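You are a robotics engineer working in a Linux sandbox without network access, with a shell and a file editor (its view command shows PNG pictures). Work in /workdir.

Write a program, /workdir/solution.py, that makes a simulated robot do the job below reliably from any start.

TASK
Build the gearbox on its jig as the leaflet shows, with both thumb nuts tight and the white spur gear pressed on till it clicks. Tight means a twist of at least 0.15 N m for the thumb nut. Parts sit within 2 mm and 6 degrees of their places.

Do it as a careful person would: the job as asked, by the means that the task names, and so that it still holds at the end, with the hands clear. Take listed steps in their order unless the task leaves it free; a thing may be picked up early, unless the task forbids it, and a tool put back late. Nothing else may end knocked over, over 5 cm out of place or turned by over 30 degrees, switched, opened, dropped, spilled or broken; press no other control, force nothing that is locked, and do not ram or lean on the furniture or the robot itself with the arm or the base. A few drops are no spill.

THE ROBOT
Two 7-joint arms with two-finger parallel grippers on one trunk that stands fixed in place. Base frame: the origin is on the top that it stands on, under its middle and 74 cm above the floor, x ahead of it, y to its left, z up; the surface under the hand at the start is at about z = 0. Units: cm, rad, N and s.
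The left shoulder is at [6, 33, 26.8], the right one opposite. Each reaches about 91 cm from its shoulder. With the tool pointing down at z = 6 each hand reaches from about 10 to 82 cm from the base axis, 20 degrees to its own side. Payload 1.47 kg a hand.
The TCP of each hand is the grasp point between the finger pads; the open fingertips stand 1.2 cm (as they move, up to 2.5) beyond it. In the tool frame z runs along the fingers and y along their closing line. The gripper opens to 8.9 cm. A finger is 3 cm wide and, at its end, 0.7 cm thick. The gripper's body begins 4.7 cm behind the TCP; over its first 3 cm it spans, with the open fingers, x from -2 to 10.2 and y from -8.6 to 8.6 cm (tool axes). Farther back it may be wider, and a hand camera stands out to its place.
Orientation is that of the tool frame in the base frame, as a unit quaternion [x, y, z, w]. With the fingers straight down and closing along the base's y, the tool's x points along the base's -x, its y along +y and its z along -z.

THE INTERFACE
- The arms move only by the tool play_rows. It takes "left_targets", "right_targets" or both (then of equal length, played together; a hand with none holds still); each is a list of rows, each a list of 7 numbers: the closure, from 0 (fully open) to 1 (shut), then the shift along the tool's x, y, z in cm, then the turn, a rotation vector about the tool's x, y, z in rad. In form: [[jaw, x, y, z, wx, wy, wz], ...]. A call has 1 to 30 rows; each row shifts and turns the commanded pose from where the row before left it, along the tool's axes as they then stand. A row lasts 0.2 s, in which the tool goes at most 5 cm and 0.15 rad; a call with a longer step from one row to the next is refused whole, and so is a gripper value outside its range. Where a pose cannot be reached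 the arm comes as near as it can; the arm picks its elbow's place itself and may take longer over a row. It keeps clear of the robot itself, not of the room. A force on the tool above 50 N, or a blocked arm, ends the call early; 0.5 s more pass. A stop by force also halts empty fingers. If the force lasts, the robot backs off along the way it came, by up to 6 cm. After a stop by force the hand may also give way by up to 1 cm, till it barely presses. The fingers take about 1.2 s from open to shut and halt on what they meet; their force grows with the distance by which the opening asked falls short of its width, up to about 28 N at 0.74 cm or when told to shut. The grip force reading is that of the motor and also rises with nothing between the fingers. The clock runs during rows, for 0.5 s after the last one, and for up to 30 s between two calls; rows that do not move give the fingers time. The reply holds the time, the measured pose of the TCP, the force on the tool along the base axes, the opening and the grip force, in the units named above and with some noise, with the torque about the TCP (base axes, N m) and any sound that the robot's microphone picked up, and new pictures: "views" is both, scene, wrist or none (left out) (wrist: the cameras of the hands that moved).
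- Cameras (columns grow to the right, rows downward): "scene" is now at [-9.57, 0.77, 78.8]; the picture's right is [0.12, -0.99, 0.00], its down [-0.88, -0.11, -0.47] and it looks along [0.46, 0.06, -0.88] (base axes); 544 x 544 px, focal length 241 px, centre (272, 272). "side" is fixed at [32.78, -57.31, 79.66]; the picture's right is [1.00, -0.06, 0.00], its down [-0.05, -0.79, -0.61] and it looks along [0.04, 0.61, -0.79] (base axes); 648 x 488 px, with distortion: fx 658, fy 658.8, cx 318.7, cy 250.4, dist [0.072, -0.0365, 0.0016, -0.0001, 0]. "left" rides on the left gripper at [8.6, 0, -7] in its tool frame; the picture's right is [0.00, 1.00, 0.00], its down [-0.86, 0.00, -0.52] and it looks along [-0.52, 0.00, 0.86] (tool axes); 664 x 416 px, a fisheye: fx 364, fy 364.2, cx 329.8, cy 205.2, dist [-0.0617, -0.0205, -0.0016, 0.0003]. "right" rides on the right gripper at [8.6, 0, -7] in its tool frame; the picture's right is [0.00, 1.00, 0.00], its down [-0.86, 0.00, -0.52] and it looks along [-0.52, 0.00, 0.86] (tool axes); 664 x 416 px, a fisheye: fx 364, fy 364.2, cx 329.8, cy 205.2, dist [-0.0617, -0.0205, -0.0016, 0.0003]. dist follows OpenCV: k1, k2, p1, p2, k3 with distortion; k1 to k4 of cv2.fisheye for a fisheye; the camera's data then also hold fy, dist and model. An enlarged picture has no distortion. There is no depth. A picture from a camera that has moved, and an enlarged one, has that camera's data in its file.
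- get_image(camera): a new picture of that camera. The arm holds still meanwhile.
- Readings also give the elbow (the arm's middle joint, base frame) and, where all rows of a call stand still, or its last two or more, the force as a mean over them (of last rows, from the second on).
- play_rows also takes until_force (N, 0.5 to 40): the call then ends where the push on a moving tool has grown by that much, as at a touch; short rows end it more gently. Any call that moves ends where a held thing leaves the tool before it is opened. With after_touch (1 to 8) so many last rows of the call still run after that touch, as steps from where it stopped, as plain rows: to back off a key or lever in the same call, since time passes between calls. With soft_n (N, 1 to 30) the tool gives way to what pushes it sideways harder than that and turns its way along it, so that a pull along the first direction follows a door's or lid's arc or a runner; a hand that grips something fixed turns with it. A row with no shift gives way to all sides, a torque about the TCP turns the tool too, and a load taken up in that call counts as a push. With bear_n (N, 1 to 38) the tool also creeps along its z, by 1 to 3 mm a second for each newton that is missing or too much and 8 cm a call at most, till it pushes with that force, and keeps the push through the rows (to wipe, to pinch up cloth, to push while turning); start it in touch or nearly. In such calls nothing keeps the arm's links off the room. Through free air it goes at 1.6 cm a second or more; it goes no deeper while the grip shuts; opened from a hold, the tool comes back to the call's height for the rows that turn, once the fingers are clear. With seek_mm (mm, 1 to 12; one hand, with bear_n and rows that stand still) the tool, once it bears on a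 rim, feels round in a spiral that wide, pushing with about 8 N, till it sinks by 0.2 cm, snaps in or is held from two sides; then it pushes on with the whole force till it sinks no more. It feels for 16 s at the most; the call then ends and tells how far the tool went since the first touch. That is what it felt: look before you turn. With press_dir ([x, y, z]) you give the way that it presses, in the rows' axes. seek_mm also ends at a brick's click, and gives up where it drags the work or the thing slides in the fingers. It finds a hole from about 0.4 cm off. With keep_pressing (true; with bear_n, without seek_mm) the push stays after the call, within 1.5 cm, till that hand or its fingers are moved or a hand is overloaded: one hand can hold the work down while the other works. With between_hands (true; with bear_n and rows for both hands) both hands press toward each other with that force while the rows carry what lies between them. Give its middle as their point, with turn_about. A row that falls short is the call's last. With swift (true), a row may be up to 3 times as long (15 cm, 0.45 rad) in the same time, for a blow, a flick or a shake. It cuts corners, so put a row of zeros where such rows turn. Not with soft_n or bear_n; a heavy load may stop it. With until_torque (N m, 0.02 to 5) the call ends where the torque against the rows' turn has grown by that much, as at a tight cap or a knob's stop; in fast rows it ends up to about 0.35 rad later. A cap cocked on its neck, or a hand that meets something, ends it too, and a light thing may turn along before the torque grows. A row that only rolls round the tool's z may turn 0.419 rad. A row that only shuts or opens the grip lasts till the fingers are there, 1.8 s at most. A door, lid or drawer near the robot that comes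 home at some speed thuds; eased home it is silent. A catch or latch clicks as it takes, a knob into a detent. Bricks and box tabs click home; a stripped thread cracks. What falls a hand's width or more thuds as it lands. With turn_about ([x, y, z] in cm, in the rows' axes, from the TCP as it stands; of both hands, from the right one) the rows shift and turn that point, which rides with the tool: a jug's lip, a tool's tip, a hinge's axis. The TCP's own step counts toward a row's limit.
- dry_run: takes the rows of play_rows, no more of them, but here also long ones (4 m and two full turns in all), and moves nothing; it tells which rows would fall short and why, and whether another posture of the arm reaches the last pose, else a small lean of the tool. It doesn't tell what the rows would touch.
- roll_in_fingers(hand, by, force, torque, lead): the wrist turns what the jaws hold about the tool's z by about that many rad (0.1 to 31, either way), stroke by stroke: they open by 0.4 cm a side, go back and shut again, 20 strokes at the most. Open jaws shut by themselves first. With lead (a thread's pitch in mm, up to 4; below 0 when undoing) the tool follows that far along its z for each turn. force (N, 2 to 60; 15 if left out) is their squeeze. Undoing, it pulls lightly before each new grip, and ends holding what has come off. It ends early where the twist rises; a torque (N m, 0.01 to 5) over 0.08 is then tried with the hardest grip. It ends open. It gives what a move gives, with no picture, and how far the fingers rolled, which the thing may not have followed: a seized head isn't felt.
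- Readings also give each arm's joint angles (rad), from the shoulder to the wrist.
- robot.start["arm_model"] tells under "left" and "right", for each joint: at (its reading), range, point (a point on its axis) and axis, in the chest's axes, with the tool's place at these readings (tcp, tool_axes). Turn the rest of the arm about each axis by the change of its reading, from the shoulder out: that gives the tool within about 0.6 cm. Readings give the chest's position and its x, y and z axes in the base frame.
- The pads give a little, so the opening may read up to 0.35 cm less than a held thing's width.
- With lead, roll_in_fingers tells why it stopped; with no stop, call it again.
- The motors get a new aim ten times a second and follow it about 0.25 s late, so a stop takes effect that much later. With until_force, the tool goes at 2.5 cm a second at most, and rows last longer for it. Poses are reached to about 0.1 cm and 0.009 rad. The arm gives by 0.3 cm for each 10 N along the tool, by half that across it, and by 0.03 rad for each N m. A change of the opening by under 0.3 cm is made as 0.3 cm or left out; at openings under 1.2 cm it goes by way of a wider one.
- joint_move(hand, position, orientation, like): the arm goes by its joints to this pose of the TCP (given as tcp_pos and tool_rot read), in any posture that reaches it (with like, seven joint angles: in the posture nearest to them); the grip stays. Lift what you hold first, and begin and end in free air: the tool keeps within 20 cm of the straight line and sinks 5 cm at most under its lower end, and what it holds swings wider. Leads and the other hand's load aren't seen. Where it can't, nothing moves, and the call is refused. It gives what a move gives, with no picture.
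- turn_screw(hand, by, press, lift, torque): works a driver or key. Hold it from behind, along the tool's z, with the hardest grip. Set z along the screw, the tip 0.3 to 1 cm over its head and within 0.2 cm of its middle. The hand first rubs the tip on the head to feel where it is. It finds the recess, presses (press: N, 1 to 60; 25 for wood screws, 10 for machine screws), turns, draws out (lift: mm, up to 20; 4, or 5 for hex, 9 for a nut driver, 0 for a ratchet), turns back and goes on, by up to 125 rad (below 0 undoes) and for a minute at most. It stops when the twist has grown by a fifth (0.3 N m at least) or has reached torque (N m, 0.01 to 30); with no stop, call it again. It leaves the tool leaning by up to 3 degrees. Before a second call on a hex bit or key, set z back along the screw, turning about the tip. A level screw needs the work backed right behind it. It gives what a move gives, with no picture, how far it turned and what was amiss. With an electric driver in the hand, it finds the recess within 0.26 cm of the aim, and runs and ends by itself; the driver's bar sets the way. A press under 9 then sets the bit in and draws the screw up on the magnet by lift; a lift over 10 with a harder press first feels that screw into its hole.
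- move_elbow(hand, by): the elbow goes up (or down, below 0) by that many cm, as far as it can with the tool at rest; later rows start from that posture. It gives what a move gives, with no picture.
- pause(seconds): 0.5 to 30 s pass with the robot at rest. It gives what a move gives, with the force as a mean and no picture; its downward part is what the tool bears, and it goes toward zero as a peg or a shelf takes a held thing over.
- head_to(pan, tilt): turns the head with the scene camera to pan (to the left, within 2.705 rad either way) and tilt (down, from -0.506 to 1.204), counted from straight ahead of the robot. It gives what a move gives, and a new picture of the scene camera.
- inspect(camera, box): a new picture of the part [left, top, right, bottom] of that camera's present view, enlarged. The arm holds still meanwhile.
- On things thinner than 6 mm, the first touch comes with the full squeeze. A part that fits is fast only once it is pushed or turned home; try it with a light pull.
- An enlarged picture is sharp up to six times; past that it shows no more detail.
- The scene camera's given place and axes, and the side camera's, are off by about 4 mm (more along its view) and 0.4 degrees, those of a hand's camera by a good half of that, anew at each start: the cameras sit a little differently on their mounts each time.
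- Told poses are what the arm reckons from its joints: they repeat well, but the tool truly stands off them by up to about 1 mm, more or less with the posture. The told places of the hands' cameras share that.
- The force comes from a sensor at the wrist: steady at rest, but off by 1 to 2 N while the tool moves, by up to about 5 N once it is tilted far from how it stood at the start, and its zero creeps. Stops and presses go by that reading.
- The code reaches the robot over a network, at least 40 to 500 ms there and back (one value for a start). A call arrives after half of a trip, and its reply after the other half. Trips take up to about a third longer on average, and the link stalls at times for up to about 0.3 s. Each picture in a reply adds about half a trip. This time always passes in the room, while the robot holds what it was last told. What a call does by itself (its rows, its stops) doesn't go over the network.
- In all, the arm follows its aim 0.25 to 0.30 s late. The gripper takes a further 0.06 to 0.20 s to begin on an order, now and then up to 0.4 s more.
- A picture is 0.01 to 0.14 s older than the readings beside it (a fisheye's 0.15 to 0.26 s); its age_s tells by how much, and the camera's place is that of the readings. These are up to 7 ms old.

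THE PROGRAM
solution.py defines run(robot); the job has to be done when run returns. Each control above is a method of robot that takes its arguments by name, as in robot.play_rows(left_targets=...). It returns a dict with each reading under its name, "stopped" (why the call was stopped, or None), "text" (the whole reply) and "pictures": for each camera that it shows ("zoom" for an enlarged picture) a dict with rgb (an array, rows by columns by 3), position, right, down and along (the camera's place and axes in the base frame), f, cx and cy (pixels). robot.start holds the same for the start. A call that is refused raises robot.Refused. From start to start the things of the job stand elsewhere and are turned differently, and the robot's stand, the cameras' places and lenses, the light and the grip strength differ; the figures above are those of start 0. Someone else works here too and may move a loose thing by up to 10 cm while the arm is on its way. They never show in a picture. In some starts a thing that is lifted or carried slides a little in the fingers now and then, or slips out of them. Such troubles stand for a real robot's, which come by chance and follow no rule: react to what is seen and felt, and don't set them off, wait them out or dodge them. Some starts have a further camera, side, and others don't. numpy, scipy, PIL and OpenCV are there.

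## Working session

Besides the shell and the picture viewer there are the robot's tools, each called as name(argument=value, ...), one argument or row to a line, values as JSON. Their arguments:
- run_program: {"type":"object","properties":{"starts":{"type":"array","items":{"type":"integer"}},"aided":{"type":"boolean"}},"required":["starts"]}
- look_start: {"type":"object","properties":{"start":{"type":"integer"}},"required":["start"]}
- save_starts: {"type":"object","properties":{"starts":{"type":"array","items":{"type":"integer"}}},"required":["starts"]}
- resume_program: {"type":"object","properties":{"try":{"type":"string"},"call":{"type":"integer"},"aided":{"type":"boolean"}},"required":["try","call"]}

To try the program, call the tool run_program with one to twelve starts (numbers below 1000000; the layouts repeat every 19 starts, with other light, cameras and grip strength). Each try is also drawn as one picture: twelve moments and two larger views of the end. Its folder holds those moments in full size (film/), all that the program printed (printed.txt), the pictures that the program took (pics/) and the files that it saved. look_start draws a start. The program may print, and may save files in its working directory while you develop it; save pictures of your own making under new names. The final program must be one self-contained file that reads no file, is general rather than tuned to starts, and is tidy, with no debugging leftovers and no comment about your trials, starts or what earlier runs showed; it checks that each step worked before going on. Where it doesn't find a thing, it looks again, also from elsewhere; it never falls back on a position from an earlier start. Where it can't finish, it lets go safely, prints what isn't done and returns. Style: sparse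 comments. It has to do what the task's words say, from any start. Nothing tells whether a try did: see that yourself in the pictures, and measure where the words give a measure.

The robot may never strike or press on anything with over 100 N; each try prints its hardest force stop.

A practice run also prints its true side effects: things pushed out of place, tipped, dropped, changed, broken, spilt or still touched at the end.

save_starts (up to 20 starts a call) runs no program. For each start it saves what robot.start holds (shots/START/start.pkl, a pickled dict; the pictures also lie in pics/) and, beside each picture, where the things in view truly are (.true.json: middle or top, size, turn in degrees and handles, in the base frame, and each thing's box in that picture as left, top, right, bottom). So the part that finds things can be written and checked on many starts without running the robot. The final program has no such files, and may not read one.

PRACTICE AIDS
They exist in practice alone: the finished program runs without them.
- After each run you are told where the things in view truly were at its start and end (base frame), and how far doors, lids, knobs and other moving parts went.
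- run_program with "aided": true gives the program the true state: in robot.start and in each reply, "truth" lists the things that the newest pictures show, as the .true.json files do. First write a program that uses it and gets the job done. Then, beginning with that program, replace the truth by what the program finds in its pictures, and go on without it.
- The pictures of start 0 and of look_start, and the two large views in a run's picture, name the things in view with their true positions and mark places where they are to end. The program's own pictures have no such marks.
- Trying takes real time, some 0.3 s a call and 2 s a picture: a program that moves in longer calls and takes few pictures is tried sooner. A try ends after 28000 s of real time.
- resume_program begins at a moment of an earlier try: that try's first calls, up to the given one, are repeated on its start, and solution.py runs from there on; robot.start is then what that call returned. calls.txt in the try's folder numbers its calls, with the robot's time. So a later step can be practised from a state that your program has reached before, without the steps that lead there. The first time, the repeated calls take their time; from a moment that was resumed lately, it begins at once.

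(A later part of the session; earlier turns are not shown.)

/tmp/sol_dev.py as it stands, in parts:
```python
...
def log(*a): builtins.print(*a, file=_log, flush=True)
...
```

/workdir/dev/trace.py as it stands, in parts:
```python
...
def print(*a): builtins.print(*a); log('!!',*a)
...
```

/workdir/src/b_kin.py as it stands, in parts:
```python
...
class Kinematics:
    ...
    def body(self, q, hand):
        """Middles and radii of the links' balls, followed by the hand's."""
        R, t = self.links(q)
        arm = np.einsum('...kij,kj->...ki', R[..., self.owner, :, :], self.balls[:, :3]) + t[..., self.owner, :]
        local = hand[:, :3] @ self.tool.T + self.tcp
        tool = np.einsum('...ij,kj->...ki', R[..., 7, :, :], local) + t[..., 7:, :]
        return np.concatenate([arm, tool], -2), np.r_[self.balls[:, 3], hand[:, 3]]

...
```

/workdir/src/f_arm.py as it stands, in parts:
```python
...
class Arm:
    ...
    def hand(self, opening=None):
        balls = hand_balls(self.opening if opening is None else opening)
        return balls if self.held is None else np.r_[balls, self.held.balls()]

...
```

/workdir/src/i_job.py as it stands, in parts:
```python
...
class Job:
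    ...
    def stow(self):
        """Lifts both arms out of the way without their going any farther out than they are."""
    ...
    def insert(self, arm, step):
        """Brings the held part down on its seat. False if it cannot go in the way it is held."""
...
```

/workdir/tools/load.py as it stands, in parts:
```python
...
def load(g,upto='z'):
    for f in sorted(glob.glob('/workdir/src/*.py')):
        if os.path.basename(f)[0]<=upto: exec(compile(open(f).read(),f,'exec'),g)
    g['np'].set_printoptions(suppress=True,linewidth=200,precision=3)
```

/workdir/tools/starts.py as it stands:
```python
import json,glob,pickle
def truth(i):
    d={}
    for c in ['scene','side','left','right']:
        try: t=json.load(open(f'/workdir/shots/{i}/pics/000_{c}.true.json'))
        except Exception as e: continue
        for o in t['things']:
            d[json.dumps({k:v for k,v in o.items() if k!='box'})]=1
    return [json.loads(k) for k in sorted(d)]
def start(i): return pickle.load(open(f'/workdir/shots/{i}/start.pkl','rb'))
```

```bash
cd /workdir; cat src/i_job.py | tail -n +331
```

```text
        thing = arm.held.carried(arm.p, arm.R)
        view = arm.look(thing.middle, half or thing.kind.size + 1)

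        def fit(wide):
            spread = np.array([0.15 * wide, 0.02, 0.15 * wide, 0.02, 0.08 * wide, 0.02])
            return rated(settle(refine(thing, [view], NOTHING, spread, arm.R), [view], spread * 1.5, NOTHING, arm.R), view, NOTHING)

        seen = fit(1)
        if seen.score < 0.55:
            slid = fit(3)
            seen = slid if slid.score > max(0.55, seen.score + 0.12) else seen
        if seen.score > 0.35:
            ray = frame(seen.middle - view.eye, arm.R[:, 0])
            seen = seen.shifted(likely_depth(seen, arm.taken.carried(arm.p, arm.R), HOLDS[seen.kind][arm.hold][1], ray[:, 2]))
            arm.held = settle(seen, [view], [0.1, 0.03, 0, 0.03, 0.1, 0.03], NOTHING, ray, (0.06, 0.05, 0.04)).relative(arm.p, arm.R)
        return view

    def put_down(self, arm):
        """Sets the held part on a bare place, as nearly upright as the grasp allows."""
        self.check_hold(arm)
        held, hand = arm.held, arm.hand()
        _, p, R = settings(held, arm.hold) or (0, (held.kind.depth(arm.R @ held.R) * Z - arm.R @ held.middle), arm.R)
        turns = rot(np.arange(12)[:, None] * PI / 6 * Z)
        options = []
        for n, spot in enumerate(self.bench.free_spots(arm.p)):
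            clutter = self.bench.clutter(spot, 25)
            for low, axes in zip(spot + turns @ p, turns @ R):
                if spare(hand, low + 0.5 * Z, axes, clutter) > 0.3:
                    options.append((0.1 * n + arm.random.random(), above(arm, hand, low, axes), axes, [(low, axes)]))
        _, q, option = arm.choose(options, hand)
        if q is None:
            raise Trouble('no place to put the %s down' % held.kind.name)
        arm.travel(q)
        low, R = option[3][0]
        arm.play(arm.rows_to([(low + 1.2 * Z, 0.5), (low - 0.4 * Z, 0.1)], R), until_force=3)
        self.bench.remember(held.carried(arm.p, arm.R))
        arm.release()
        arm.line(arm.aim - 2.5 * R[:, 2], step=0.7)
        arm.rise()

    def set_aside(self, lead):
        self.put_down(self.take(lead, None))

    # ---- putting parts in

    def assembly(self, arm, view):
        """Fits the gearbox as built so far to a picture, to make up for how the arm stands."""
        parts = [Thing(JIG, np.zeros(3))] + [Thing(kind, [0, y, z]) for kind, y, z in STEPS[:len(self.bench.built)]]
        edges = [np.c_[t.kind.edges[:, :3] + t.p, t.kind.edges[:, 3:]] for t in parts if t.kind in (JIG, PLATE, BEARING)]
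        whole = Thing(Kind('gearbox', [t.solids() for t in parts], edges, [JIG.paint], []), arm.jig.p, arm.jig.R)
        cover = solids_of([arm.held.carried(arm.p, arm.R)] if arm.held else [])
        seen = settle(whole, [view], [0.06, 0.06, 0.02, 0, 0, 0.003], cover, reaches=(0.12, 0.08, 0.05))
        return Thing(JIG, seen.p, seen.R) if seen.score > 0.3 else arm.jig

    def line_up(self, arm, step):
        """The tool pose that puts the held part on its seat, from a picture of both."""
        kind, y, z = step
        view = self.check_hold(arm, kind.size + (2.5 if kind.round else 0.5))
        jig = self.assembly(arm, view)
        now = arm.R @ arm.held.R
        if kind.round:
            R = frame(jig.axis, now[:, 0]) @ arm.held.R.T
        else:
            R = frame(jig.axis, jig.R[:, 0] * np.sign(now[:, 0] @ jig.R[:, 0])) @ arm.held.R.T
        return jig.p + jig.R @ [0, y, z] - R @ arm.held.p, R

    def insert(self, arm, step):
        """Brings the held part down on its seat. False if it cannot go in the way it is held."""
        kind, y, z = step
        clear = max(ENTRY[kind], (7.7 if y > 0 else 6.7) - z if kind is BEARING and z > 4 else 0)
        self.check_hold(arm)
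        _, q, option = plan_seating(arm, arm.held, arm.hold, self.seat(arm, step), slack=0.14)
        if q is None:
            return False
        arm.travel(q)
        high, (p, R) = option[1], option[3][0]
        if high[2] > p[2] + clear + 1.5:
            arm.line(p + (clear + 1.2) * Z, R, step=0.5, until_force=5)
        for offset in 0.12 * np.array([[0, 0], [0, 0], [1, 0], [-1, 0], [2, 0], [-2, 0], [0, 1], [0, -1]]):
            p, R = self.line_up(arm, step)
            p = p + frame(Z, R[:, 0])[:, :2] @ offset
            if (spare(hand_balls(arm.opening), p + (LET_GO[kind] + 0.17) * Z, R, self.bench.solids()) < 0
                    or kind is SPUR and tilt_of(-R[:, 2]) > 0.2):
                break
            if kind in (IDLER, INPUT):
                p = self.mesh(arm, p, R)
            else:
                arm.line(p + (clear + 0.6) * Z, R, step=0.4, until_force=5)
                arm.line(p - 0.15 * Z, R, step=0.1, until_force=3.5)
            enough = p[2] + LET_GO[kind] + 0.22
            if arm.p[2] > enough:
                arm.jiggle(arm.held, 0.12 if kind.round else 0.01)
            if arm.p[2] < enough:
                return True
            arm.line(p + (clear + 1.2) * Z, R, step=0.4)
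        arm.line(high, step=1)
        return False

    def mesh(self, arm, p, R):
        """Sets a gear on its bearing just beside its neighbour, and slides it into mesh. Returns the seating as felt."""
        foot, turned = p + R @ arm.held.p, rot(-0.25 * Z) @ R
        ray = foot - arm.camera(p, R)[0]
        beside = foot + 0.4 * arm.jig.R[:, 1] + 0.6 * Z - turned @ arm.held.p
        arm.line(beside + 0.9 * Z, turned, step=0.4, until_force=5)
        if arm.line(beside - 0.5 * Z, turned, step=0.08, until_force=3)['stopped'] and abs(arm.p[2] - beside[2]) < 0.45:
            p = p + 0.8 * (arm.p[2] - beside[2]) * ray / ray[2]
        arm.push(2.5, arm.rows_to([(np.r_[p[:2], arm.aim[2]], 0.04)], R) + arm.still(10))
        return p

    def hover(self, arm, step, height, opening, turn=0.0):
        """Brings the empty hand over a seat, fingers down. Returns where its tips will be at some height above that."""
        seat, hand = self.seat(arm, step).p, hand_balls(opening)
        up = (fingertip(min(opening, 2)) + height) * Z
        arm.grip(opening)
        arm.rise()
        poses = [[(seat + up, facing(a + t)) for t in (0, turn, 0, -turn)] for a in np.arange(12) * PI / 6]
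        clutter = self.bench.clutter(seat, 16, margin=0.4)
        options = [(0, above(arm, hand, *then[0]), then[0][1], then) for then in poses
                   if spare(hand, seat + up + 0.2 * Z, then[0][1], clutter) > 0]
        q = arm.choose(options, hand)[1]
        if q is None:
            raise Trouble('no room for the hand')
        arm.travel(q)
        jig = self.assembly(arm, arm.look(seat, 6))
        return jig.p + jig.R @ [0, *step[1:]] + up

    def press_bearing(self, arm, step):
        """Pushes a released bearing home with the fingertips, one each side of its bore."""
        top = self.seat(arm, step).p + (BEARING.height + fingertip(1.2)) * Z
        arm.line(arm.aim + 1.5 * Z, step=0.7)
        arm.line(top + 1.0 * Z, frame(-Z, arm.R[:, 0]), step=0.5, until_force=5)
        arm.grip(1.25)
        arm.line(top - 0.3 * Z, step=0.1, until_force=5)
        if arm.p[2] > top[2] + 0.12:
            arm.bear(14)
        return arm.p[2] < top[2] + 0.14

    def press_spur(self, arm):
        for force in (20, 28, 36):
            if any(word in arm.bear(force)['text'].partition('heard')[2] for word in ('snap', 'click')):
                return True
        return False

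    def tighten(self, arm, step, height):
        """Runs a nut that stands so high above its seat down its stud, and tightens it."""
        if arm.line(self.hover(arm, step, height + 0.25, 3.0, 0.8), step=0.25, until_force=4.5)['stopped']:
            return False
        for _ in range(6):
            reply = arm.roll(25, NUT_TORQUE, NUT_LEAD)
            if reply['stopped']:
                return 'torque asked' in reply['stopped']
        return False

    def height_on_seat(self, arm, step, heights=(0.0,)):
        """How far above its seat the camera finds a part, if it sits straight there."""
        kind, y, z = step
        view = arm.look(self.seat(arm, step).middle, kind.size + (2.5 if kind.round else 0.5))
        jig = self.assembly(arm, view)
        seat, cover = Thing(kind, jig.p + jig.R @ [0, y, z], jig.R), solids_of([jig] + self.bench.built)
        found = [refine(seat.shifted(up * Z), [view], cover, [0.05, 0.05, 0.1] + [0.04 if kind.round else 0.01] * 3) for up in heights]
        found = [rated(settle(t, [view], [0.04, 0.04, 0.3, 0.1, 0.1, 0.1], cover), view, cover) for t in found]
        seen = max(found, key=lambda t: t.score).relative(seat.p, seat.R)
        return seen.p[2] if seen.score > SEATED[kind] and norm(seen.p[:2]) < 0.25 and tilt_of(seen.axis) < 0.1 else np.inf

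    def mount(self, step):
        kind, lead = step[0], None
        self.make_sure(self.seat(self.arm, step))
        for other in in_the_way(self.bench, self.seat(self.arm, step))[:2]:
            if other.kind is kind:
                lead = other
            elif other in self.bench.loose():
                self.set_aside(other)
        arm = self.take(lead or self.find(kind), step)
        self.begun, self.mends = step, 0
        if not self.insert(arm, step):
            self.put_down(arm)
            self.begun = None
            raise Trouble('the %s had to be set down' % kind.name)
        done = kind is not SPUR or self.press_spur(arm)
        arm.release()
        if kind is BEARING:
            done = self.press_bearing(arm, step)
        if kind is NUT:
            done = self.tighten(arm, step, LET_GO[NUT])
        self.confirm(arm, step, done)

    def confirm(self, arm, step, done):
        arm.line(arm.aim + 1.5 * Z, step=0.5)
        arm.rise(12.5 - arm.aim[2] + 3 * (step[2] > 4))
        if not (done and self.height_on_seat(arm, step) < 0.33):
            raise Trouble('the %s is not in its place' % step[0].name)
        self.bench.built.append(self.seat(arm, step))

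    def make_good(self, step):
        """Brings home a part that an earlier attempt left on its seat. False if none sits straight there."""
        kind, seat = step[0], self.seat(self.arm, step)
        self.mends += 1
        arms = sorted(self.arms, key=lambda a: norm(a.kin.shoulder - seat.p), reverse=self.mends == 2)
        if not self.visit(seat.middle, 19 if kind.round else 23, arms if self.mends > 1 else None):
            return False
        arm, done = self.arm, True
        height = self.height_on_seat(arm, step, (0, 0.4, 0.8))
        if height > NEARLY_HOME[kind] or self.mends > 3:
            if kind in self.bench.missing():
                self.examine(Thing(kind, seat.p, seat.R, EXAMINED), tries=1)
            return False
        self.bench.leads[kind] = [t for t in self.bench.leads[kind] if norm(t.middle - seat.middle) > 1.9]
        if kind is BEARING:
            self.hover(arm, step, BEARING.height, 1.25)
            done = self.press_bearing(arm, step)
        if kind is NUT:
            done = self.tighten(arm, step, max(height, 0))
        if kind is SPUR:
            arm.line(self.hover(arm, step, 0.6, 2.3) - 0.2 * Z, step=0.15, until_force=4.5)
            self.press_spur(arm)
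        self.confirm(arm, step, done)
        return True

    def search_near(self, lost):
        """Looks for a dropped part under where it fell, and failing that all over the bench."""
        bench, kind, point = self.bench, lost.kind, lost.middle * [1, 1, 0]
        self.glance(point)
        doubtful = [t for t in bench.leads[kind] if t.score <= SURELY[kind] and norm(t.middle - point) < 9]
        for lead in sorted(doubtful, key=lambda t: 0.02 * norm(t.middle - point) - t.score)[:2]:
            if kind in bench.missing():
                self.examine(lead)
        if kind in bench.missing():
            self.survey()

    def recover(self, trouble):
        """Empties the working hand, brings it into free air and looks for what it has lost."""
        for arm in [self.arm] * 4 if self.arm else ():
            try:
                if isinstance(trouble, Lost):
                    arm.held = None
                arm.rise()
                if arm.held is not None:
                    self.put_down(arm)
                if isinstance(trouble, Lost):
                    self.search_near(trouble.thing)
                return
            except (Trouble, self.robot.Refused) as again:
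                trouble = again

    def persist(self, step):
        patience = 16
        while patience > 0:
            try:
                if not (self.begun is step and self.make_good(step)):
                    self.mount(step)
                return
            except (Trouble, self.robot.Refused) as trouble:
                print('%s: %s' % (describe(step), trouble))
                patience -= 6 if isinstance(trouble, NotFound) else 1
                self.recover(trouble)
        raise Trouble('gave up on the ' + describe(step))

    def build(self):
        self.stow()
        self.find_jig()
        for arm in self.by_nearness(self.bench.jig.p):
            with suppress(Trouble):
                self.use(arm)
        self.survey(any_way_up=False)
        self.sweep([PLATE, BEARING], any_way_up=False)
        for step in STEPS:
            self.persist(step)


def run(robot):
    job = Job(robot)
    try:
        job.build()
    except (Trouble, robot.Refused) as trouble:
        print('Stopped: %s. Not done: %s.' % (trouble, ', '.join(describe(s) for s in STEPS[len(job.bench.built):])))
        job.recover(trouble)
    try:
        for arm in job.arms:
            arm.park()
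    except (Trouble, robot.Refused) as trouble:
        print('The arms stay where they are: %s.' % trouble)
```

```bash
cd /workdir; cat src/b_kin.py src/g_bench.py
```

```text
# ---------------------------------------------------------------- the arm's geometry

# Balls round the left arm's links, from its shoulder, with all joints at zero. The right arm mirrors it.
LINKS = [
    (0, np.r_[[[0, 0, -26.8, 6.5], [-7.5, 0, -24, 2.5]], chain([0, 0, -22], [0, 0, -10], 4, 5.1)]),
    (1, chain([0, 0, -5], [0, 0.5, 0], 2, 6.2)),
    (2, np.r_[chain([0, -7, 0], [0, -7, 11], 3, 5.8), chain([0, -3.5, 13], [0, 0, 15], 2, 5.8)]),
    (3, np.r_[chain([0, 0, 20], [2.6, -0.25, 24.6], 2, 5.8), [[5.25, -0.5, 29.3, 6.6]]]),
    (4, np.r_[chain([5.25, 6.5, 29.3], [-2.5, 6.5, 41], 3, 5.4), chain([-2.5, 2.5, 43], [-2.5, 0, 46], 2, 5.2)]),
    (5, np.r_[chain([-2.5, 0, 50], [-2.5, 4, 57], 3, 4.8), chain([-2.5, 5, 63.6], [-2.5, -0.5, 63.6], 2, 5.0)]),
    (6, chain([-10.1, 0, 62], [-10.1, 0, 71], 3, 4.8)),
]


def hand_balls(opening):
    """Balls that enclose the gripper and its camera, in the tool frame."""
    face, tip = opening / 2, fingertip(opening)
    balls = [chain([0, -2.2, -11], [0, 2.2, -11], 2, 4.0), chain([0, -3, -7.2], [0, 3, -7.2], 3, 2.9),
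             chain([4.5, 0, -12], [9.2, 0, -8], 3, 2.3), chain([-4.3, 0, -11.5], [-4.3, 0, -8.6], 2, 2.3)]
    for s in (-1, 1):
        for back, out, r, n in [(0.16, 0.35, 0.16, 2), (0.4, 0.35, 0.42, 4), (1.2, 0.4, 0.5, 4), (2.1, 0.45, 0.58, 3),
                                (3.1, 0.6, 0.7, 3), (4.4, 1.2, 1.2, 2), (6.1, 2.4, 1.5, 2)]:
            edge = max(1.55 - r, 0.4)
            balls.append(chain([-edge, s * (face + out), tip - back], [edge, s * (face + out), tip - back], n, r))
        balls.append([[0, s * (face + 6.2) / 2, -6.4, 2.0]])
    return np.vstack(balls)


def fingertip(opening):
    """How far the fingertips stand beyond the TCP."""
    return float(np.sqrt(5.5 ** 2 - (opening / 2 - 0.9) ** 2) - 2.98)


class Kinematics:
    def __init__(self, model, chest):
        self.limits = np.array(model['range'])
        self.point, self.axis = np.array(model['point']) + chest, unit(np.array(model['axis']))
        self.tcp = np.array(model['tcp']) + chest
        self.tool = Rotation.from_matrix(np.array(model['tool_axes']).T).as_matrix()
        R, t = self.links(-np.array(model['at']))
        self.point = np.einsum('kij,kj->ki', R[:7], self.point) + t[:7]
        self.axis = np.einsum('kij,kj->ki', R[:7], self.axis)
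        self.tcp, self.tool = R[7] @ self.tcp + t[7], R[7] @ self.tool
        self.shoulder = self.point[1]
        self.owner = np.concatenate([[k] * len(b) for k, b in LINKS])
        self.balls = np.vstack([b for _, b in LINKS]) * [1, np.sign(self.shoulder[1]), 1, 1] + np.r_[self.shoulder, 0]

    def links(self, q):
        """Rotation and shift of each link, for any array of postures."""
        turns = rot(self.axis * q[..., None])
        R, t = [np.broadcast_to(np.eye(3), q.shape[:-1] + (3, 3))], [np.zeros(q.shape[:-1] + (3,))]
        for k in range(7):
            R.append(R[k] @ turns[..., k, :, :])
            t.append(t[k] + (R[k] - R[k + 1]) @ self.point[k])
        return np.stack(R, -3), np.stack(t, -2)

    def pose(self, q):
        R, t = self.links(q)
        return R[..., 7, :, :] @ self.tcp + t[..., 7, :], R[..., 7, :, :] @ self.tool

    def body(self, q, hand):
        """Middles and radii of the links' balls, followed by the hand's."""
        R, t = self.links(q)
        arm = np.einsum('...kij,kj->...ki', R[..., self.owner, :, :], self.balls[:, :3]) + t[..., self.owner, :]
        local = hand[:, :3] @ self.tool.T + self.tcp
        tool = np.einsum('...ij,kj->...ki', R[..., 7, :, :], local) + t[..., 7:, :]
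        return np.concatenate([arm, tool], -2), np.r_[self.balls[:, 3], hand[:, 3]]

    def postures(self, p, R):
        """All postures that reach a pose with the wrist bent the usual way, in steps of the last joint."""
        a = self.axis
        q7 = np.tile(np.linspace(-2.95, 2.95, 119), 2)
        branch = np.repeat([1, -1], 119)[:, None]
        R6 = R @ self.tool.T @ rot(-q7[:, None] * a[6])
        reach = p + R6 @ (self.point[5] - self.tcp) - self.shoulder
        upper, fore = self.point[3] - self.shoulder, self.point[5] - self.point[3]
        c, s = upper @ fore, upper @ np.cross(a[3], fore)
        bend = (dot(reach, reach) - upper @ upper - fore @ fore) / 2 / np.hypot(c, s)
        q4 = np.arctan2(s, c) + np.arccos(np.clip(bend, -1, 1))
        R4 = rot(q4[:, None] * a[3])
        home, a5, a6 = unit(upper + R4 @ fore), R4 @ a[4], R6 @ a[5]
        across = unit(reach) - dot(unit(reach), a6)[:, None] * a6
        k = (dot(home, a5) / np.maximum(norm(across), 1e-6))[:, None]
        forearm = k * unit(across) + branch * np.sqrt(np.clip(1 - k * k, 0, 1)) * np.cross(a6, unit(across))
        R3 = frame(reach, forearm) @ frame(home, a5).swapaxes(1, 2)
        q1, q2 = np.arctan2(R3[:, 1, 2], R3[:, 0, 2]), np.arccos(np.clip(R3[:, 2, 2], -1, 1))
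        q3 = np.arctan2(R3[:, 2, 1], -R3[:, 2, 0])
        wrist = (R3 @ R4).swapaxes(1, 2) @ R6
        m, n = wrist @ a[5], a[4] @ wrist
        q5 = np.arctan2(m @ np.cross(a[4], a[5]), m @ a[5])
        q6 = -np.arctan2(n @ np.cross(a[5], a[4]), n @ a[4])
        sense = np.sign([a[0, 2], a[1, 1], a[2, 2], 1, 1, 1, 1])
        real = (np.abs(bend) < 0.995) & (np.abs(k[:, 0]) < 1)
        q = np.vstack([np.stack([wrap(q1 + f), g * q2, wrap(q3 + f), q4, q5, q6, q7], 1)[real] * sense
                       for f, g in ((0, 1), (PI, -1))])
        return q[(self.room(q) > 0.06) & (q[:, 5] > 0.15)]

    def room(self, q):
        return np.minimum(q - self.limits[:, 0], self.limits[:, 1] - q).min(-1)

    def follow(self, q, p, R):
        """The postures that the arm slides into from q on its way to a pose, and which of them arrive."""
        q = q.copy()
        for _ in range(12):
            L, t = self.links(q)
            at = L[:, 7] @ self.tcp + t[:, 7]
            miss = np.c_[(p - at) / 30, rotvec(R @ (L[:, 7] @ self.tool).swapaxes(1, 2))]
            if np.abs(miss).max() < 1e-3:
                break
            axes = np.einsum('nkij,kj->nki', L[:, :7], self.axis)
            points = np.einsum('nkij,kj->nki', L[:, :7], self.point) + t[:, :7]
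            J = np.concatenate([np.cross(axes, at[:, None] - points) / 30, axes], 2)
            step = (J @ np.linalg.solve(J.swapaxes(1, 2) @ J + 1e-4 * np.eye(6), miss[..., None]))[..., 0]
            q += step / np.maximum(1, np.abs(step).max(1, keepdims=True) / 0.2)
        return q, (np.abs(miss).max(1) < 3e-3) & (self.room(q) > 0.03)


# ---------------------------------------------------------------- what is on the bench

KIT = {BLOCK: 1, BOARD: 1, PLATE: 1, IDLER: 1, OUTPUT: 1, SPUR: 1, BEARING: 6, NUT: 2, INPUT: 1}
# Scores from which a thing counts as possibly and as surely seen from afar, and as seen from close by.
MAYBE = {BLOCK: 1.0, BOARD: 1.0, PLATE: 0.7, IDLER: 0.3, OUTPUT: 0.25, SPUR: 0.6, BEARING: 0.6, NUT: 0.8, INPUT: 0.5}
SURELY = {BLOCK: 0, BOARD: 0, PLATE: 1.0, IDLER: 0.55, OUTPUT: 0.5, SPUR: 0.78, BEARING: 0.95, NUT: 1.05, INPUT: 0.66}
CLOSE = {PLATE: 0.6, IDLER: 0.5, OUTPUT: 0.5, SPUR: 0.56, BEARING: 0.58, NUT: 0.66, INPUT: 0.47}
EXAMINED = 2.0
# Places on the jig that look like a loose part: its yellow block, and the grey label.
LOOKALIKES = {PLATE: [[0, y, 2.45] for y in (-2, 0, 2)], INPUT: [[-3.2, 3.6, 0.8]]}


def solids_of(things):
    return np.vstack([NOTHING] + [t.solids() for t in things])


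class Bench:
    def __init__(self):
        self.room, self.leaflets, self.jig, self.built = [], [], None, []
        self.leads = {kind: [] for kind in KIT}
        self.mistaken = []
        self.spots = self.unseen = None

    def fixed(self):
        return np.vstack([MAST, KEEP_OUT, BENCH, *self.room, solids_of(self.leaflets), solids_of([self.jig] if self.jig else [])])

    def solids(self):
        return np.r_[HEAD, self.fixed(), solids_of(self.built)]

    def cover(self):
        return np.r_[MAST, solids_of([self.jig] + self.built)]

    def plausible(self, thing):
        """Whether a loose part can be where it seems to be."""
        return (thing.sunk(np.r_[BENCH, self.cover()]) < 0.35
                and all(t.kind is not thing.kind or norm(t.middle - thing.middle) > 1 for t in self.built))

    def wanted(self, kind):
        return KIT[kind] - sum(t.kind is kind for t in self.built)

    def loose(self):
        return [t for kind, leads in self.leads.items() for t in leads[:self.wanted(kind)]]

    def parts(self, but=None):
        """The loose parts of the gearbox that were surely seen."""
        return [t for t in self.loose() if t is not but and t.kind in CLOSE and t.score > SURELY[t.kind]]

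    def missing(self):
        return [kind for kind, leads in self.leads.items()
                if SURELY[kind] and sum(t.score > SURELY[kind] for t in leads) < self.wanted(kind)]

    def clutter(self, near, reach, but=None, margin=0.0):
        """The solids within reach of a point."""
        solids = np.r_[self.solids(), grown(solids_of(t for t in self.loose() if t is not but), margin)]
        return solids[[distance(near, s[None]) < reach for s in solids]]

    def support(self, near, reach):
        """The highest place at which a thing may lie near a point."""
        tops = [t.solids()[:2, [2, 5]].sum(1).max() for t in [self.jig] + self.built
                if distance(near * [1, 1, 0] + Z, t.solids()) < reach + 5 * (t is not self.jig)]
        return max(tops + [1.5])

    def forget(self, lead):
        self.leads[lead.kind] = [t for t in self.leads[lead.kind] if t is not lead]

    def remember(self, thing):
        """Notes a thing seen from close by, in place of what was guessed of it."""
        known = thing.levelled().shifted(0)
        known.score = EXAMINED
        self.leads[thing.kind] = [known] + [t for t in self.leads[thing.kind] if norm(t.middle - thing.middle) > 1.9]
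        return known

    def set_out(self, jig):
        """Marks out the work area: the jig is screwed to the bench, in a corner of the room."""
        self.jig = jig
        self.room = [wall(jig.p + 56.5 * Y, -Y), wall(jig.p + 44 * X, -X)]
        spots = jig.p * [1, 1, 0] + [[x, y, 0.6] for x in np.arange(-32.0, 37, 2) for y in np.arange(-42.0, 43, 2)]
        self.spots = spots[(distance(spots, np.r_[MAST, BASES]) > 0.8) & (spots[:, 0] > -4)]
        self.unseen = np.ones(len(self.spots), bool)

    def rest(self, thing, eye):
        """Slides a thing along the line of sight to where it lies on what is there."""
        below = [self.jig] + self.built + [t for t in self.loose() if not t.kind.round and t.kind is not thing.kind]
        solids, ray = np.r_[BENCH, solids_of(below)], (eye - thing.middle) / (eye - thing.middle)[2]
        low = thing.shifted((thing.kind.depth(thing.R) - thing.middle[2]) * ray)
        balls = low.balls()
        for up in np.arange(0, 7 if thing.kind.round else 1.5, 0.1) if thing.kind not in (BLOCK, BOARD) else ():
            if (distance(balls[:, :3] + up * ray, solids) - balls[:, 3]).min() > -0.25:
                return low.shifted((up + 0.2 * (up > 0)) * ray)
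        return low

    def absorb(self, view, any_way_up):
        """Renews the leads in all that an overhead picture shows."""
        cover = np.r_[MAST, solids_of(self.leaflets)]

        def shown(points):
            u, v = np.clip(view.project(points).astype(int), 0, view.size - 1).T
            return view.sees(points, np.r_[cover, solids_of(self.built)]) & view.covered[v, u]

        for kind, old in self.leads.items():
            if not self.wanted(kind):
                self.leads[kind] = []
                continue
            known = [t for t in self.built + self.mistaken if t.kind is kind]
            known += [Thing(kind, self.jig.p + self.jig.R @ place - kind.middle) for place in LOOKALIKES.get(kind, ())]
            new = []
            for upset in (False, True):
                new += [self.rest(t.levelled(), view.eye) for t in scout(kind, view, cover, self.loose(), upset)
                        if t.score > MAYBE[kind] and not any(view.lines_up(t, k, 1.3 if kind.round else 2.5) for k in known)]
                kept = [t for t in old if not shown(t.middle + 0.5 * kind.size * heading(np.arange(6.0))).all()
                        or t.score == EXAMINED and any(view.lines_up(t, n, 0.5) for n in new)]
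                kept += [Thing(kind, t.p, t.R, SURELY[kind]) for t in old if t.score > SURELY[kind] > 0]
                self.leads[kind] = []
                for thing in sorted(kept + new, key=lambda t: -t.score):
                    if not any(view.lines_up(thing, t, 1.5) for t in self.leads[kind]):
                        self.leads[kind].append(thing)
                if not any_way_up or kind not in self.missing():
                    break
        self.unseen &= ~shown(self.spots) & ~hidden(self.spots, np.array([0, self.jig.p[1], 80]), solids_of(self.leaflets))

    def over(self, thing, within):
        """Loose parts that the thing would meet if it were lifted."""
        balls = np.vstack([thing.balls() + [0, 0, up, 0] for up in np.arange(0.5, 6, 0.5)])
        return [t for t in self.parts(thing) if (distance(balls[:, :3], t.solids()) - balls[:, 3]).min() < within]

    def free_spots(self, near):
        """Bare places on the bench, the handiest first."""
        spots = self.spots[~self.unseen & (np.abs(self.spots - self.jig.p) < [20, 26, 9]).all(1)]
        room = distance(spots, np.r_[MAST, BASES, solids_of([self.jig] + self.leaflets + self.loose())])
        cost = 0.04 * norm(spots - near) - np.minimum(room, 7) + 0.4 * np.maximum(14 - distance(spots, np.r_[MAST, BASES]), 0)
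        return spots[np.argsort(cost)[:12]] * [1, 1, 0]
```

save_starts(
  starts=[19,20,21,22,23,24,25,26,27,28,29,30,31,32,33,34,35,36,37,38],
)

```text
shots/19: start.pkl, pics/000_scene.true.json, pics/000_right.true.json, pics/000_left.true.json, pics/000_side.true.json
shots/20: start.pkl, pics/000_scene.true.json, pics/000_right.true.json, pics/000_left.true.json, pics/000_side.true.json
shots/21: start.pkl, pics/000_scene.true.json, pics/000_right.true.json, pics/000_left.true.json, pics/000_side.true.json
shots/22: start.pkl, pics/000_scene.true.json, pics/000_right.true.json, pics/000_left.true.json, pics/000_side.true.json
shots/23: start.pkl, pics/000_scene.true.json, pics/000_right.true.json, pics/000_left.true.json, pics/000_side.true.json
shots/24: start.pkl, pics/000_scene.true.json, pics/000_right.true.json, pics/000_left.true.json, pics/000_side.true.json
shots/25: start.pkl, pics/000_scene.true.json, pics/000_right.true.json, pics/000_left.true.json, pics/000_side.true.json
shots/26: start.pkl, pics/000_scene.true.json, pics/000_right.true.json, pics/000_left.true.json, pics/000_side.true.json
shots/27: start.pkl, pics/000_scene.true.json, pics/000_right.true.json, pics/000_left.true.json, pics/000_side.true.json
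shots/28: start.pkl, pics/000_scene.true.json, pics/000_right.true.json, pics/000_left.true.json, pics/000_side.true.json
shots/29: start.pkl, pics/000_scene.true.json, pics/000_right.true.json, pics/000_left.true.json, pics/000_side.true.json
shots/30: start.pkl, pics/000_scene.true.json, pics/000_right.true.json, pics/000_left.true.json, pics/000_side.true.json
shots/31: start.pkl, pics/000_scene.true.json, pics/000_right.true.json, pics/000_left.true.json, pics/000_side.true.json
shots/32: start.pkl, pics/000_scene.true.json, pics/000_right.true.json, pics/000_left.true.json, pics/000_side.true.json
shots/33: start.pkl, pics/000_scene.true.json, pics/000_right.true.json, pics/000_left.true.json, pics/000_side.true.json
shots/34: start.pkl, pics/000_scene.true.json, pics/000_right.true.json, pics/000_left.true.json, pics/000_side.true.json
shots/35: start.pkl, pics/000_scene.true.json, pics/000_right.true.json, pics/000_left.true.json, pics/000_side.true.json
shots/36: start.pkl, pics/000_scene.true.json, pics/000_right.true.json, pics/000_left.true.json, pics/000_side.true.json
shots/37: start.pkl, pics/000_scene.true.json, pics/000_right.true.json, pics/000_left.true.json, pics/000_side.true.json
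shots/38: start.pkl, pics/000_scene.true.json, pics/000_right.true.json, pics/000_left.true.json, pics/000_side.true.json
```

```bash
cd /workdir; cat > /tmp/sp.py <<'E'
import sys; sys.path.insert(0,'/workdir/tools')
from starts import start
import numpy as np
np.set_printoptions(precision=2,suppress=True,linewidth=200)
for l in range(19):
  for i in (l,l+19):
    s=start(i)
    print(i, 'L',np.array(s['left_joint angles']), np.array(s['left_tcp_pos']).round(0), 'R',np.array(s['right_joint angles']), np.array(s['right_tcp_pos']).round(0), np.round(s['chest position'],1))
E
python3 /tmp/sp.py; python3 -c "
import sys; sys.path.insert(0,'/workdir/tools')
from starts import start
print(start(0)['arm_model']['left']['range'])"; grep -n "MAST\b\|KEEP_OUT\|HEAD\|BASES\|^BENCH" src/d_parts.py src/c_solid.py
```

```text
0 L [ 1.4  -0.83 -0.81  2.25 -0.57  1.54 -2.34] [39. 25. 30.] R [ 0.72 -0.13 -0.21  2.03 -0.03  1.24 -2.62] [ 45. -12.  28.] [ 0.  -0.  26.8]
19 L [ 1.39 -0.86 -0.78  2.22 -0.56  1.61 -2.34] [38. 26. 32.] R [ 0.98 -0.34 -0.3   2.04 -0.1   1.43 -2.44] [ 38. -11.  34.] [-0.   0.  26.8]
1 L [-1.52 -0.26 -0.02  1.9  -0.01  1.49  1.6 ] [ 7. 73. 37.] R [ 0.74  0.03  0.08  1.63 -0.    1.49 -2.32] [39.  2. 36.] [-0.  -0.  26.8]
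20 L [-1.52 -0.27 -0.02  2.12 -0.01  1.29  1.6 ] [ 7. 73. 30.] R [ 0.88 -0.07  0.08  1.7   0.01  1.52 -2.18] [32.  4. 38.] [ 0.  -0.  26.8]
2 L [-1.5  -0.26 -0.04  1.94 -0.01  1.46  1.6 ] [ 7. 73. 36.] R [ 0.69  0.26  0.08  1.6  -0.02  1.28 -2.37] [46.  5. 27.] [ 0.   0.  26.8]
21 L [-1.51 -0.27 -0.03  2.05 -0.01  1.36  1.61] [ 7. 73. 32.] R [ 0.78  0.09  0.09  1.76 -0.01  1.29 -2.27] [39.  6. 29.] [-0.   0.  26.8]
3 L [ 1.1  -0.7  -0.44  2.19 -0.28  1.59 -2.4 ] [33. 21. 36.] R [ 0.81 -0.25 -0.13  1.98 -0.03  1.4  -2.46] [38. -8. 34.] [ 0.  -0.  26.8]
22 L [ 1.3   1.11 -1.97  1.93  0.99  1.74  2.37] [51. 34. 27.] R [ 0.81 -0.25 -0.14  1.93 -0.04  1.46 -2.46] [38. -9. 36.] [-0.  -0.  26.8]
4 L [ 0.62 -0.51 -0.31  2.33 -0.15  1.31 -2.76] [39. 25. 29.] R [ 0.84 -0.35 -0.21  2.13 -0.07  1.36 -2.48] [ 37. -12.  32.] [-0.   0.  26.8]
23 L [ 0.92 -0.58 -0.54  2.31 -0.29  1.35 -2.62] [39. 25. 29.] R [ 0.94 -0.31 -0.26  2.03 -0.08  1.41 -2.45] [ 38. -10.  34.] [ 0.   0.  26.8]
5 L [ 1.1  -0.48 -0.43  2.12 -0.2   1.47 -2.4 ] [36. 15. 34.] R [ 1.03 -0.41 -0.36  2.04 -0.14  1.48 -2.43] [ 37. -13.  36.] [-0.   0.  26.8]
24 L [ 0.67 -0.33 -0.27  2.24 -0.09  1.22 -2.7 ] [42. 19. 27.] R [ 0.91 -0.33 -0.25  1.95 -0.08  1.52 -2.46] [ 37. -12.  37.] [ 0.   0.  26.8]
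6 L [ 0.6  -0.54 -0.3   2.26 -0.15  1.4  -2.77] [38. 26. 32.] R [ 1.04 -0.43 -0.38  2.08 -0.15  1.46 -2.43] [ 37. -14.  35.] [-0.  -0.  26.8]
25 L [ 1.44 -0.77 -0.79  2.13 -0.52  1.6  -2.35] [39. 24. 34.] R [ 0.8  -0.27 -0.14  1.98 -0.04  1.43 -2.47] [38. -9. 35.] [-0.  -0.  26.8]
7 L [ 1.4  -0.89 -0.75  2.18 -0.56  1.68 -2.34] [37. 27. 34.] R [ 0.77 -0.25 -0.11  2.13 -0.03  1.26 -2.47] [38. -8. 29.] [-0.  -0.  26.8]
26 L [ 0.96 -0.79 -0.55  2.24 -0.38  1.62 -2.6 ] [35. 30. 35.] R [ 0.63 -0.17  0.07  1.96  0.01  1.35 -2.45] [39. -5. 32.] [ 0.   0.  26.8]
8 L [ 1.07 -0.52 -0.41  2.1  -0.2   1.53 -2.42] [35. 17. 36.] R [ 1.43 -0.53 -0.85  2.12 -0.39  1.41 -2.42] [ 42. -19.  31.] [ 0.   0.  26.8]
27 L [ 0.68 -0.33 -0.26  2.12 -0.09  1.34 -2.7 ] [42. 19. 31.] R [ 1.41 -0.51 -0.85  2.16 -0.39  1.35 -2.43] [ 42. -19.  29.] [-0.   0.  26.8]
9 L [ 0.86 -0.68 -0.3   2.17 -0.18  1.62 -2.52] [32. 22. 38.] R [ 0.52  0.02  0.09  1.66 -0.    1.46 -2.54] [46. -6. 35.] [ 0.   0.  26.8]
28 L [ 1.33 -0.66 -0.79  2.2  -0.45  1.46 -2.42] [40. 23. 30.] R [ 0.8  -0.29 -0.15  2.07 -0.04  1.36 -2.47] [ 38. -10.  32.] [-0.  -0.  26.8]
10 L [ 1.09 -0.57 -0.42  2.08 -0.22  1.58 -2.42] [35. 18. 37.] R [ 0.98 -0.34 -0.3   2.04 -0.1   1.43 -2.44] [ 38. -11.  34.] [-0.  -0.  26.8]
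29 L [ 1.06 -0.55 -0.41  2.09 -0.21  1.57 -2.43] [35. 18. 37.] R [ 1.44 -0.42 -0.86  2.08 -0.32  1.36 -2.44] [ 43. -17.  30.] [ 0.  -0.  26.8]
11 L [ 0.86 -0.3  -0.2   1.98 -0.06  1.45 -2.46] [38. 10. 35.] R [ 1.1  -0.49 -0.42  2.03 -0.19  1.56 -2.41] [ 36. -16.  38.] [-0.  -0.  26.8]
30 L [ 0.87 -0.3  -0.21  2.02 -0.06  1.42 -2.46] [38. 10. 34.] R [ 1.4  -0.54 -0.86  2.22 -0.42  1.32 -2.42] [ 42. -20.  27.] [ 0.  -0.  26.8]
12 L [ 1.06 -0.38 -0.37  1.99 -0.14  1.51 -2.42] [37. 12. 37.] R [ 1.45 -0.36 -0.89  2.11 -0.29  1.28 -2.46] [ 44. -16.  28.] [-0.   0.  26.8]
31 L [ 0.68 -0.29 -0.26  2.13 -0.08  1.29 -2.68] [43. 18. 30.] R [ 1.37 -0.61 -0.79  2.13 -0.42  1.47 -2.42] [ 41. -22.  32.] [-0.   0.  26.8]
13 L [ 0.93 -0.51 -0.32  2.17 -0.15  1.46 -2.48] [35. 17. 34.] R [ 1.44 -0.51 -0.85  2.1  -0.38  1.41 -2.42] [ 42. -19.  31.] [ 0.  -0.  26.8]
32 L [ 0.68 -0.32 -0.27  2.12 -0.09  1.33 -2.69] [42. 19. 31.] R [ 1.44 -0.41 -0.87  2.1  -0.32  1.33 -2.45] [ 43. -17.  29.] [ 0.  -0.  26.8]
14 L [ 1.06 -0.49 -0.39  2.04 -0.18  1.56 -2.43] [36. 16. 37.] R [ 1.43 -0.45 -0.87  2.15 -0.36  1.31 -2.44] [ 43. -18.  28.] [ 0.   0.  26.8]
33 L [ 1.07 -0.41 -0.39  2.08 -0.15  1.44 -2.42] [37. 13. 34.] R [ 1.06 -0.6  -0.42  2.23 -0.24  1.48 -2.42] [ 35. -18.  33.] [ 0.   0.  26.8]
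15 L [ 1.4  -0.83 -0.81  2.25 -0.57  1.54 -2.34] [39. 25. 30.] R [ 0.64 -0.21  0.03  2.01  0.01  1.34 -2.47] [39. -7. 32.] [-0.   0.  26.8]
34 L [ 0.88 -0.57 -0.29  2.19 -0.16  1.5  -2.5 ] [34. 19. 35.] R [ 0.19  0.19  0.34  1.43 -0.06  1.53 -2.62] [53. -9. 36.] [ 0.  -0.  26.8]
16 L [ 0.85 -0.29 -0.19  1.93 -0.06  1.5  -2.47] [38. 10. 37.] R [ 1.56 -0.79 -0.89  2.02 -0.58  1.67 -2.36] [ 42. -25.  35.] [-0.  -0.  26.8]
35 L [ 0.65 -0.23  0.01  1.9   0.    1.48 -2.48] [38.  8. 36.] R [ 1.27 -0.8  -0.7   2.17 -0.48  1.62 -2.43] [ 38. -27.  34.] [ 0.  -0.  26.8]
17 L [ 0.69 -0.21 -0.23  2.13 -0.05  1.21 -2.66] [44. 15. 27.] R [ 1.04 -0.43 -0.38  2.08 -0.15  1.46 -2.43] [ 37. -14.  35.] [ 0.  -0.  26.8]
36 L [ 0.77 -0.51 -0.2   2.13 -0.1   1.51 -2.54] [35. 17. 36.] R [ 1.42 -0.54 -0.83  2.11 -0.4   1.43 -2.42] [ 42. -20.  31.] [ 0.  -0.  26.8]
18 L [ 0.99 -0.87 -0.55  2.22 -0.41  1.7  -2.58] [34. 32. 36.] R [ 0.47  0.1   0.19  1.61 -0.02  1.44 -2.47] [46. -2. 34.] [-0.   0.  26.8]
37 L [-1.19 -0.32  0.78  2.1   0.23  1.28  2.64] [45. 45. 28.] R [ 0.65 -0.2   0.03  2.01  0.01  1.33 -2.46] [39. -6. 31.] [-0.   0.  26.8]
[[-3.05433, 3.05433], [-2.02458, 2.05949], [-3.05433, 3.05433], [-0.05236, 3.15905], [-3.05433, 3.05433], [-1.65806, 3.10669], [-3.05433, 3.05433]]
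src/c_solid.py:60:MAST = np.vstack([drum(5.3, 0, 3.2), drum(3.6, 3, 7.5), block([-1.9, 0, 8.9], [9.3, 2.45, 1.8], 0.6),
src/c_solid.py:62:HEAD = drum(8, 68, 86, -12)
src/c_solid.py:63:BASES = np.vstack([drum(6.4, 0, 1.5, 6, y) for y in (-33, 33)])
src/c_solid.py:65:KEEP_OUT = np.vstack([drum(7.3, 3.4, 14, 7.3, y) for y in (-33, 33)])
src/c_solid.py:66:BENCH = block([0, 0, -50], [300, 300, 50])
```

```bash
cd /workdir; cat tools/load.py; cat tools/build.sh; cat > tools/stowtest.py <<'E'
import sys,time; sys.path.insert(0,'/workdir/tools')
from load import load; load(globals())
from starts import start
np.set_printoptions(precision=2,suppress=True,linewidth=200)
class Mock:
    Refused=KeyError
    def __init__(s,i): s.start=start(i); s.state=dict(s.start); s.n=0; s.log=[]
    def joint_move(s,hand,position,like,orientation):
        s.n+=1; s.log.append((hand,np.array(like)))
        s.state=dict(s.state); s.state[hand+'_tcp_pos']=position; s.state[hand+'_tool_rot']=orientation; s.state[hand+'_joint angles']=like
        s.state['stopped']=None; s.state['text']=''
        return s.state
if __name__=='__main__':
  for i in map(int,sys.argv[1:]):
    r=Mock(i); job=Job(r); t=time.time()
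    try: job.stow(); res='ok'
    except Trouble as e: res=str(e)
    ext={}
    for a in job.arms:
        qs=[np.array(r.start[a.side+'_joint angles'])]+[q for h,q in r.log if h==a.side]
        Q=np.vstack([np.linspace(u,v,10) for u,v in zip(qs,qs[1:])]) if len(qs)>1 else np.array(qs)
        C,rr=a.kin.body(Q,a.hand()); ext[a.side]=((C+rr[:,None]).max((0,1)).round(0),(C[:,-30:,2]).min().round(0))
    print(i,res,r.n,'%.1fs'%(time.time()-t),ext,flush=True)
E
python3 tools/stowtest.py $(seq 0 38); python3 -c "
import sys; sys.path.insert(0,'/workdir/tools')
from starts import start
print(start(22)['left_elbow'], start(37)['left_elbow'])"
```

```text
import sys,glob,os
sys.path.insert(0,'/workdir/tools')
def source(upto='z'):
    return ''.join(open(f).read() for f in sorted(glob.glob('/workdir/src/*.py')) if os.path.basename(f)[0]<=upto)
def load(g,upto='z'):
    for f in sorted(glob.glob('/workdir/src/*.py')):
        if os.path.basename(f)[0]<=upto: exec(compile(open(f).read(),f,'exec'),g)
    g['np'].set_printoptions(suppress=True,linewidth=200,precision=3)
#!/bin/bash
# build.sh [final | extra files]
cd /workdir
if [ "$1" = final ]; then cat src/*.py > solution.py; else cat src/*.py dev/dbg.py dev/trace.py "$@" > solution.py; fi
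python3 -m pyflakes solution.py 2>/dev/null | head; python3 -c "
import time; t=time.time(); s=open('/workdir/solution.py').read().replace(\"open('log.txt', 'w')\",'None'); exec(s); print('ok',len(s.split(chr(10))),'lines %.1fs'%(time.time()-t))"
0 ok 6 0.0s {'left': (array([45., 62., 93.]), np.float64(29.0)), 'right': (array([51., -4., 93.]), np.float64(27.0))}
1 ok 7 0.1s {'left': (array([34., 81., 93.]), np.float64(36.0)), 'right': (array([46., 11., 93.]), np.float64(35.0))}
2 ok 7 0.2s {'left': (array([35., 81., 93.]), np.float64(34.0)), 'right': (array([53., 13., 93.]), np.float64(26.0))}
3 ok 3 0.0s {'left': (array([40., 57., 93.]), np.float64(35.0)), 'right': (array([45.,  0., 93.]), np.float64(33.0))}
4 ok 4 0.0s {'left': (array([45., 52., 93.]), np.float64(28.0)), 'right': (array([45., -4., 93.]), np.float64(31.0))}
5 ok 6 0.1s {'left': (array([43., 53., 96.]), np.float64(33.0)), 'right': (array([44., -5., 93.]), np.float64(35.0))}
6 ok 4 0.0s {'left': (array([45., 52., 93.]), np.float64(31.0)), 'right': (array([44., -5., 93.]), np.float64(34.0))}
7 ok 4 0.1s {'left': (array([44., 63., 93.]), np.float64(33.0)), 'right': (array([45., -0., 93.]), np.float64(28.0))}
8 ok 5 0.1s {'left': (array([42., 53., 93.]), np.float64(35.0)), 'right': (array([ 49., -11.,  93.]), np.float64(30.0))}
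9 ok 5 0.0s {'left': (array([39., 56., 93.]), np.float64(36.0)), 'right': (array([53.,  3., 93.]), np.float64(34.0))}
10 ok 5 0.1s {'left': (array([41., 55., 93.]), np.float64(36.0)), 'right': (array([45., -3., 93.]), np.float64(33.0))}
11 ok 6 2.7s {'left': (array([45., 47., 93.]), np.float64(34.0)), 'right': (array([43., -7., 93.]), np.float64(37.0))}
12 ok 6 0.2s {'left': (array([ 45.,  50., 101.]), np.float64(36.0)), 'right': (array([51., -7., 93.]), np.float64(27.0))}
13 ok 5 0.1s {'left': (array([42., 52., 93.]), np.float64(33.0)), 'right': (array([ 49., -10.,  93.]), np.float64(30.0))}
14 ok 5 0.1s {'left': (array([43., 53., 93.]), np.float64(36.0)), 'right': (array([50., -9., 93.]), np.float64(27.0))}
15 ok 4 0.0s {'left': (array([45., 62., 93.]), np.float64(29.0)), 'right': (array([46.,  1., 93.]), np.float64(31.0))}
16 ok 7 1.6s {'left': (array([46., 47., 96.]), np.float64(36.0)), 'right': (array([ 48., -17.,  93.]), np.float64(34.0))}
17 ok 6 1.1s {'left': (array([50., 46., 93.]), np.float64(26.0)), 'right': (array([44., -5., 93.]), np.float64(34.0))}
18 ok 5 0.0s {'left': (array([40., 61., 93.]), np.float64(35.0)), 'right': (array([53.,  6., 93.]), np.float64(33.0))}
19 ok 3 0.0s {'left': (array([45., 62., 93.]), np.float64(31.0)), 'right': (array([45., -3., 93.]), np.float64(33.0))}
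20 ok 8 0.3s {'left': (array([36., 81., 93.]), np.float64(29.0)), 'right': (array([39., 13., 96.]), np.float64(37.0))}
21 ok 8 0.2s {'left': (array([35., 81., 93.]), np.float64(31.0)), 'right': (array([45., 14., 93.]), np.float64(28.0))}
22 no free way for the left arm 0 17.5s {'left': (array([58., 42., 59.]), np.float64(26.0)), 'right': (array([45., -0., 68.]), np.float64(34.0))}
23 ok 3 0.0s {'left': (array([45., 55., 93.]), np.float64(28.0)), 'right': (array([45., -2., 93.]), np.float64(33.0))}
24 ok 6 0.1s {'left': (array([ 49.,  48., 101.]), np.float64(26.0)), 'right': (array([44., -3., 93.]), np.float64(36.0))}
25 ok 4 0.1s {'left': (array([46., 60., 93.]), np.float64(33.0)), 'right': (array([45., -1., 93.]), np.float64(34.0))}
26 ok 6 0.1s {'left': (array([42., 60., 93.]), np.float64(34.0)), 'right': (array([46.,  3., 93.]), np.float64(31.0))}
27 ok 7 0.1s {'left': (array([ 49.,  48., 101.]), np.float64(30.0)), 'right': (array([ 49., -11.,  93.]), np.float64(28.0))}
28 ok 4 0.1s {'left': (array([47., 59., 93.]), np.float64(29.0)), 'right': (array([45., -1., 93.]), np.float64(31.0))}
29 ok 5 0.1s {'left': (array([42., 54., 93.]), np.float64(36.0)), 'right': (array([50., -9., 93.]), np.float64(29.0))}
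30 ok 6 0.2s {'left': (array([ 45.,  47., 101.]), np.float64(33.0)), 'right': (array([ 49., -11.,  93.]), np.float64(26.0))}
31 ok 6 0.1s {'left': (array([ 49.,  48., 101.]), np.float64(29.0)), 'right': (array([ 48., -13.,  93.]), np.float64(31.0))}
32 ok 6 0.2s {'left': (array([ 50.,  48., 101.]), np.float64(30.0)), 'right': (array([50., -8., 93.]), np.float64(28.0))}
33 ok 5 0.1s {'left': (array([ 44.,  51., 101.]), np.float64(33.0)), 'right': (array([ 42., -10.,  93.]), np.float64(32.0))}
34 ok 5 0.0s {'left': (array([41., 54., 93.]), np.float64(34.0)), 'right': (array([59., -0., 93.]), np.float64(35.0))}
35 ok 5 2.3s {'left': (array([45., 45., 93.]), np.float64(35.0)), 'right': (array([ 44., -19.,  93.]), np.float64(33.0))}
36 ok 5 0.1s {'left': (array([42., 51., 93.]), np.float64(35.0)), 'right': (array([ 49., -11.,  93.]), np.float64(30.0))}
37 ok 4 0.0s {'left': (array([52., 54., 93.]), np.float64(27.0)), 'right': (array([46.,  2., 93.]), np.float64(30.0))}
38 ok 6 0.1s {'left': (array([45., 62., 93.]), np.float64(35.0)), 'right': (array([46.,  3., 93.]), np.float64(32.0))}
[17.4, 9.9, 41.69] [7.32, 26.3, 55.79]
```

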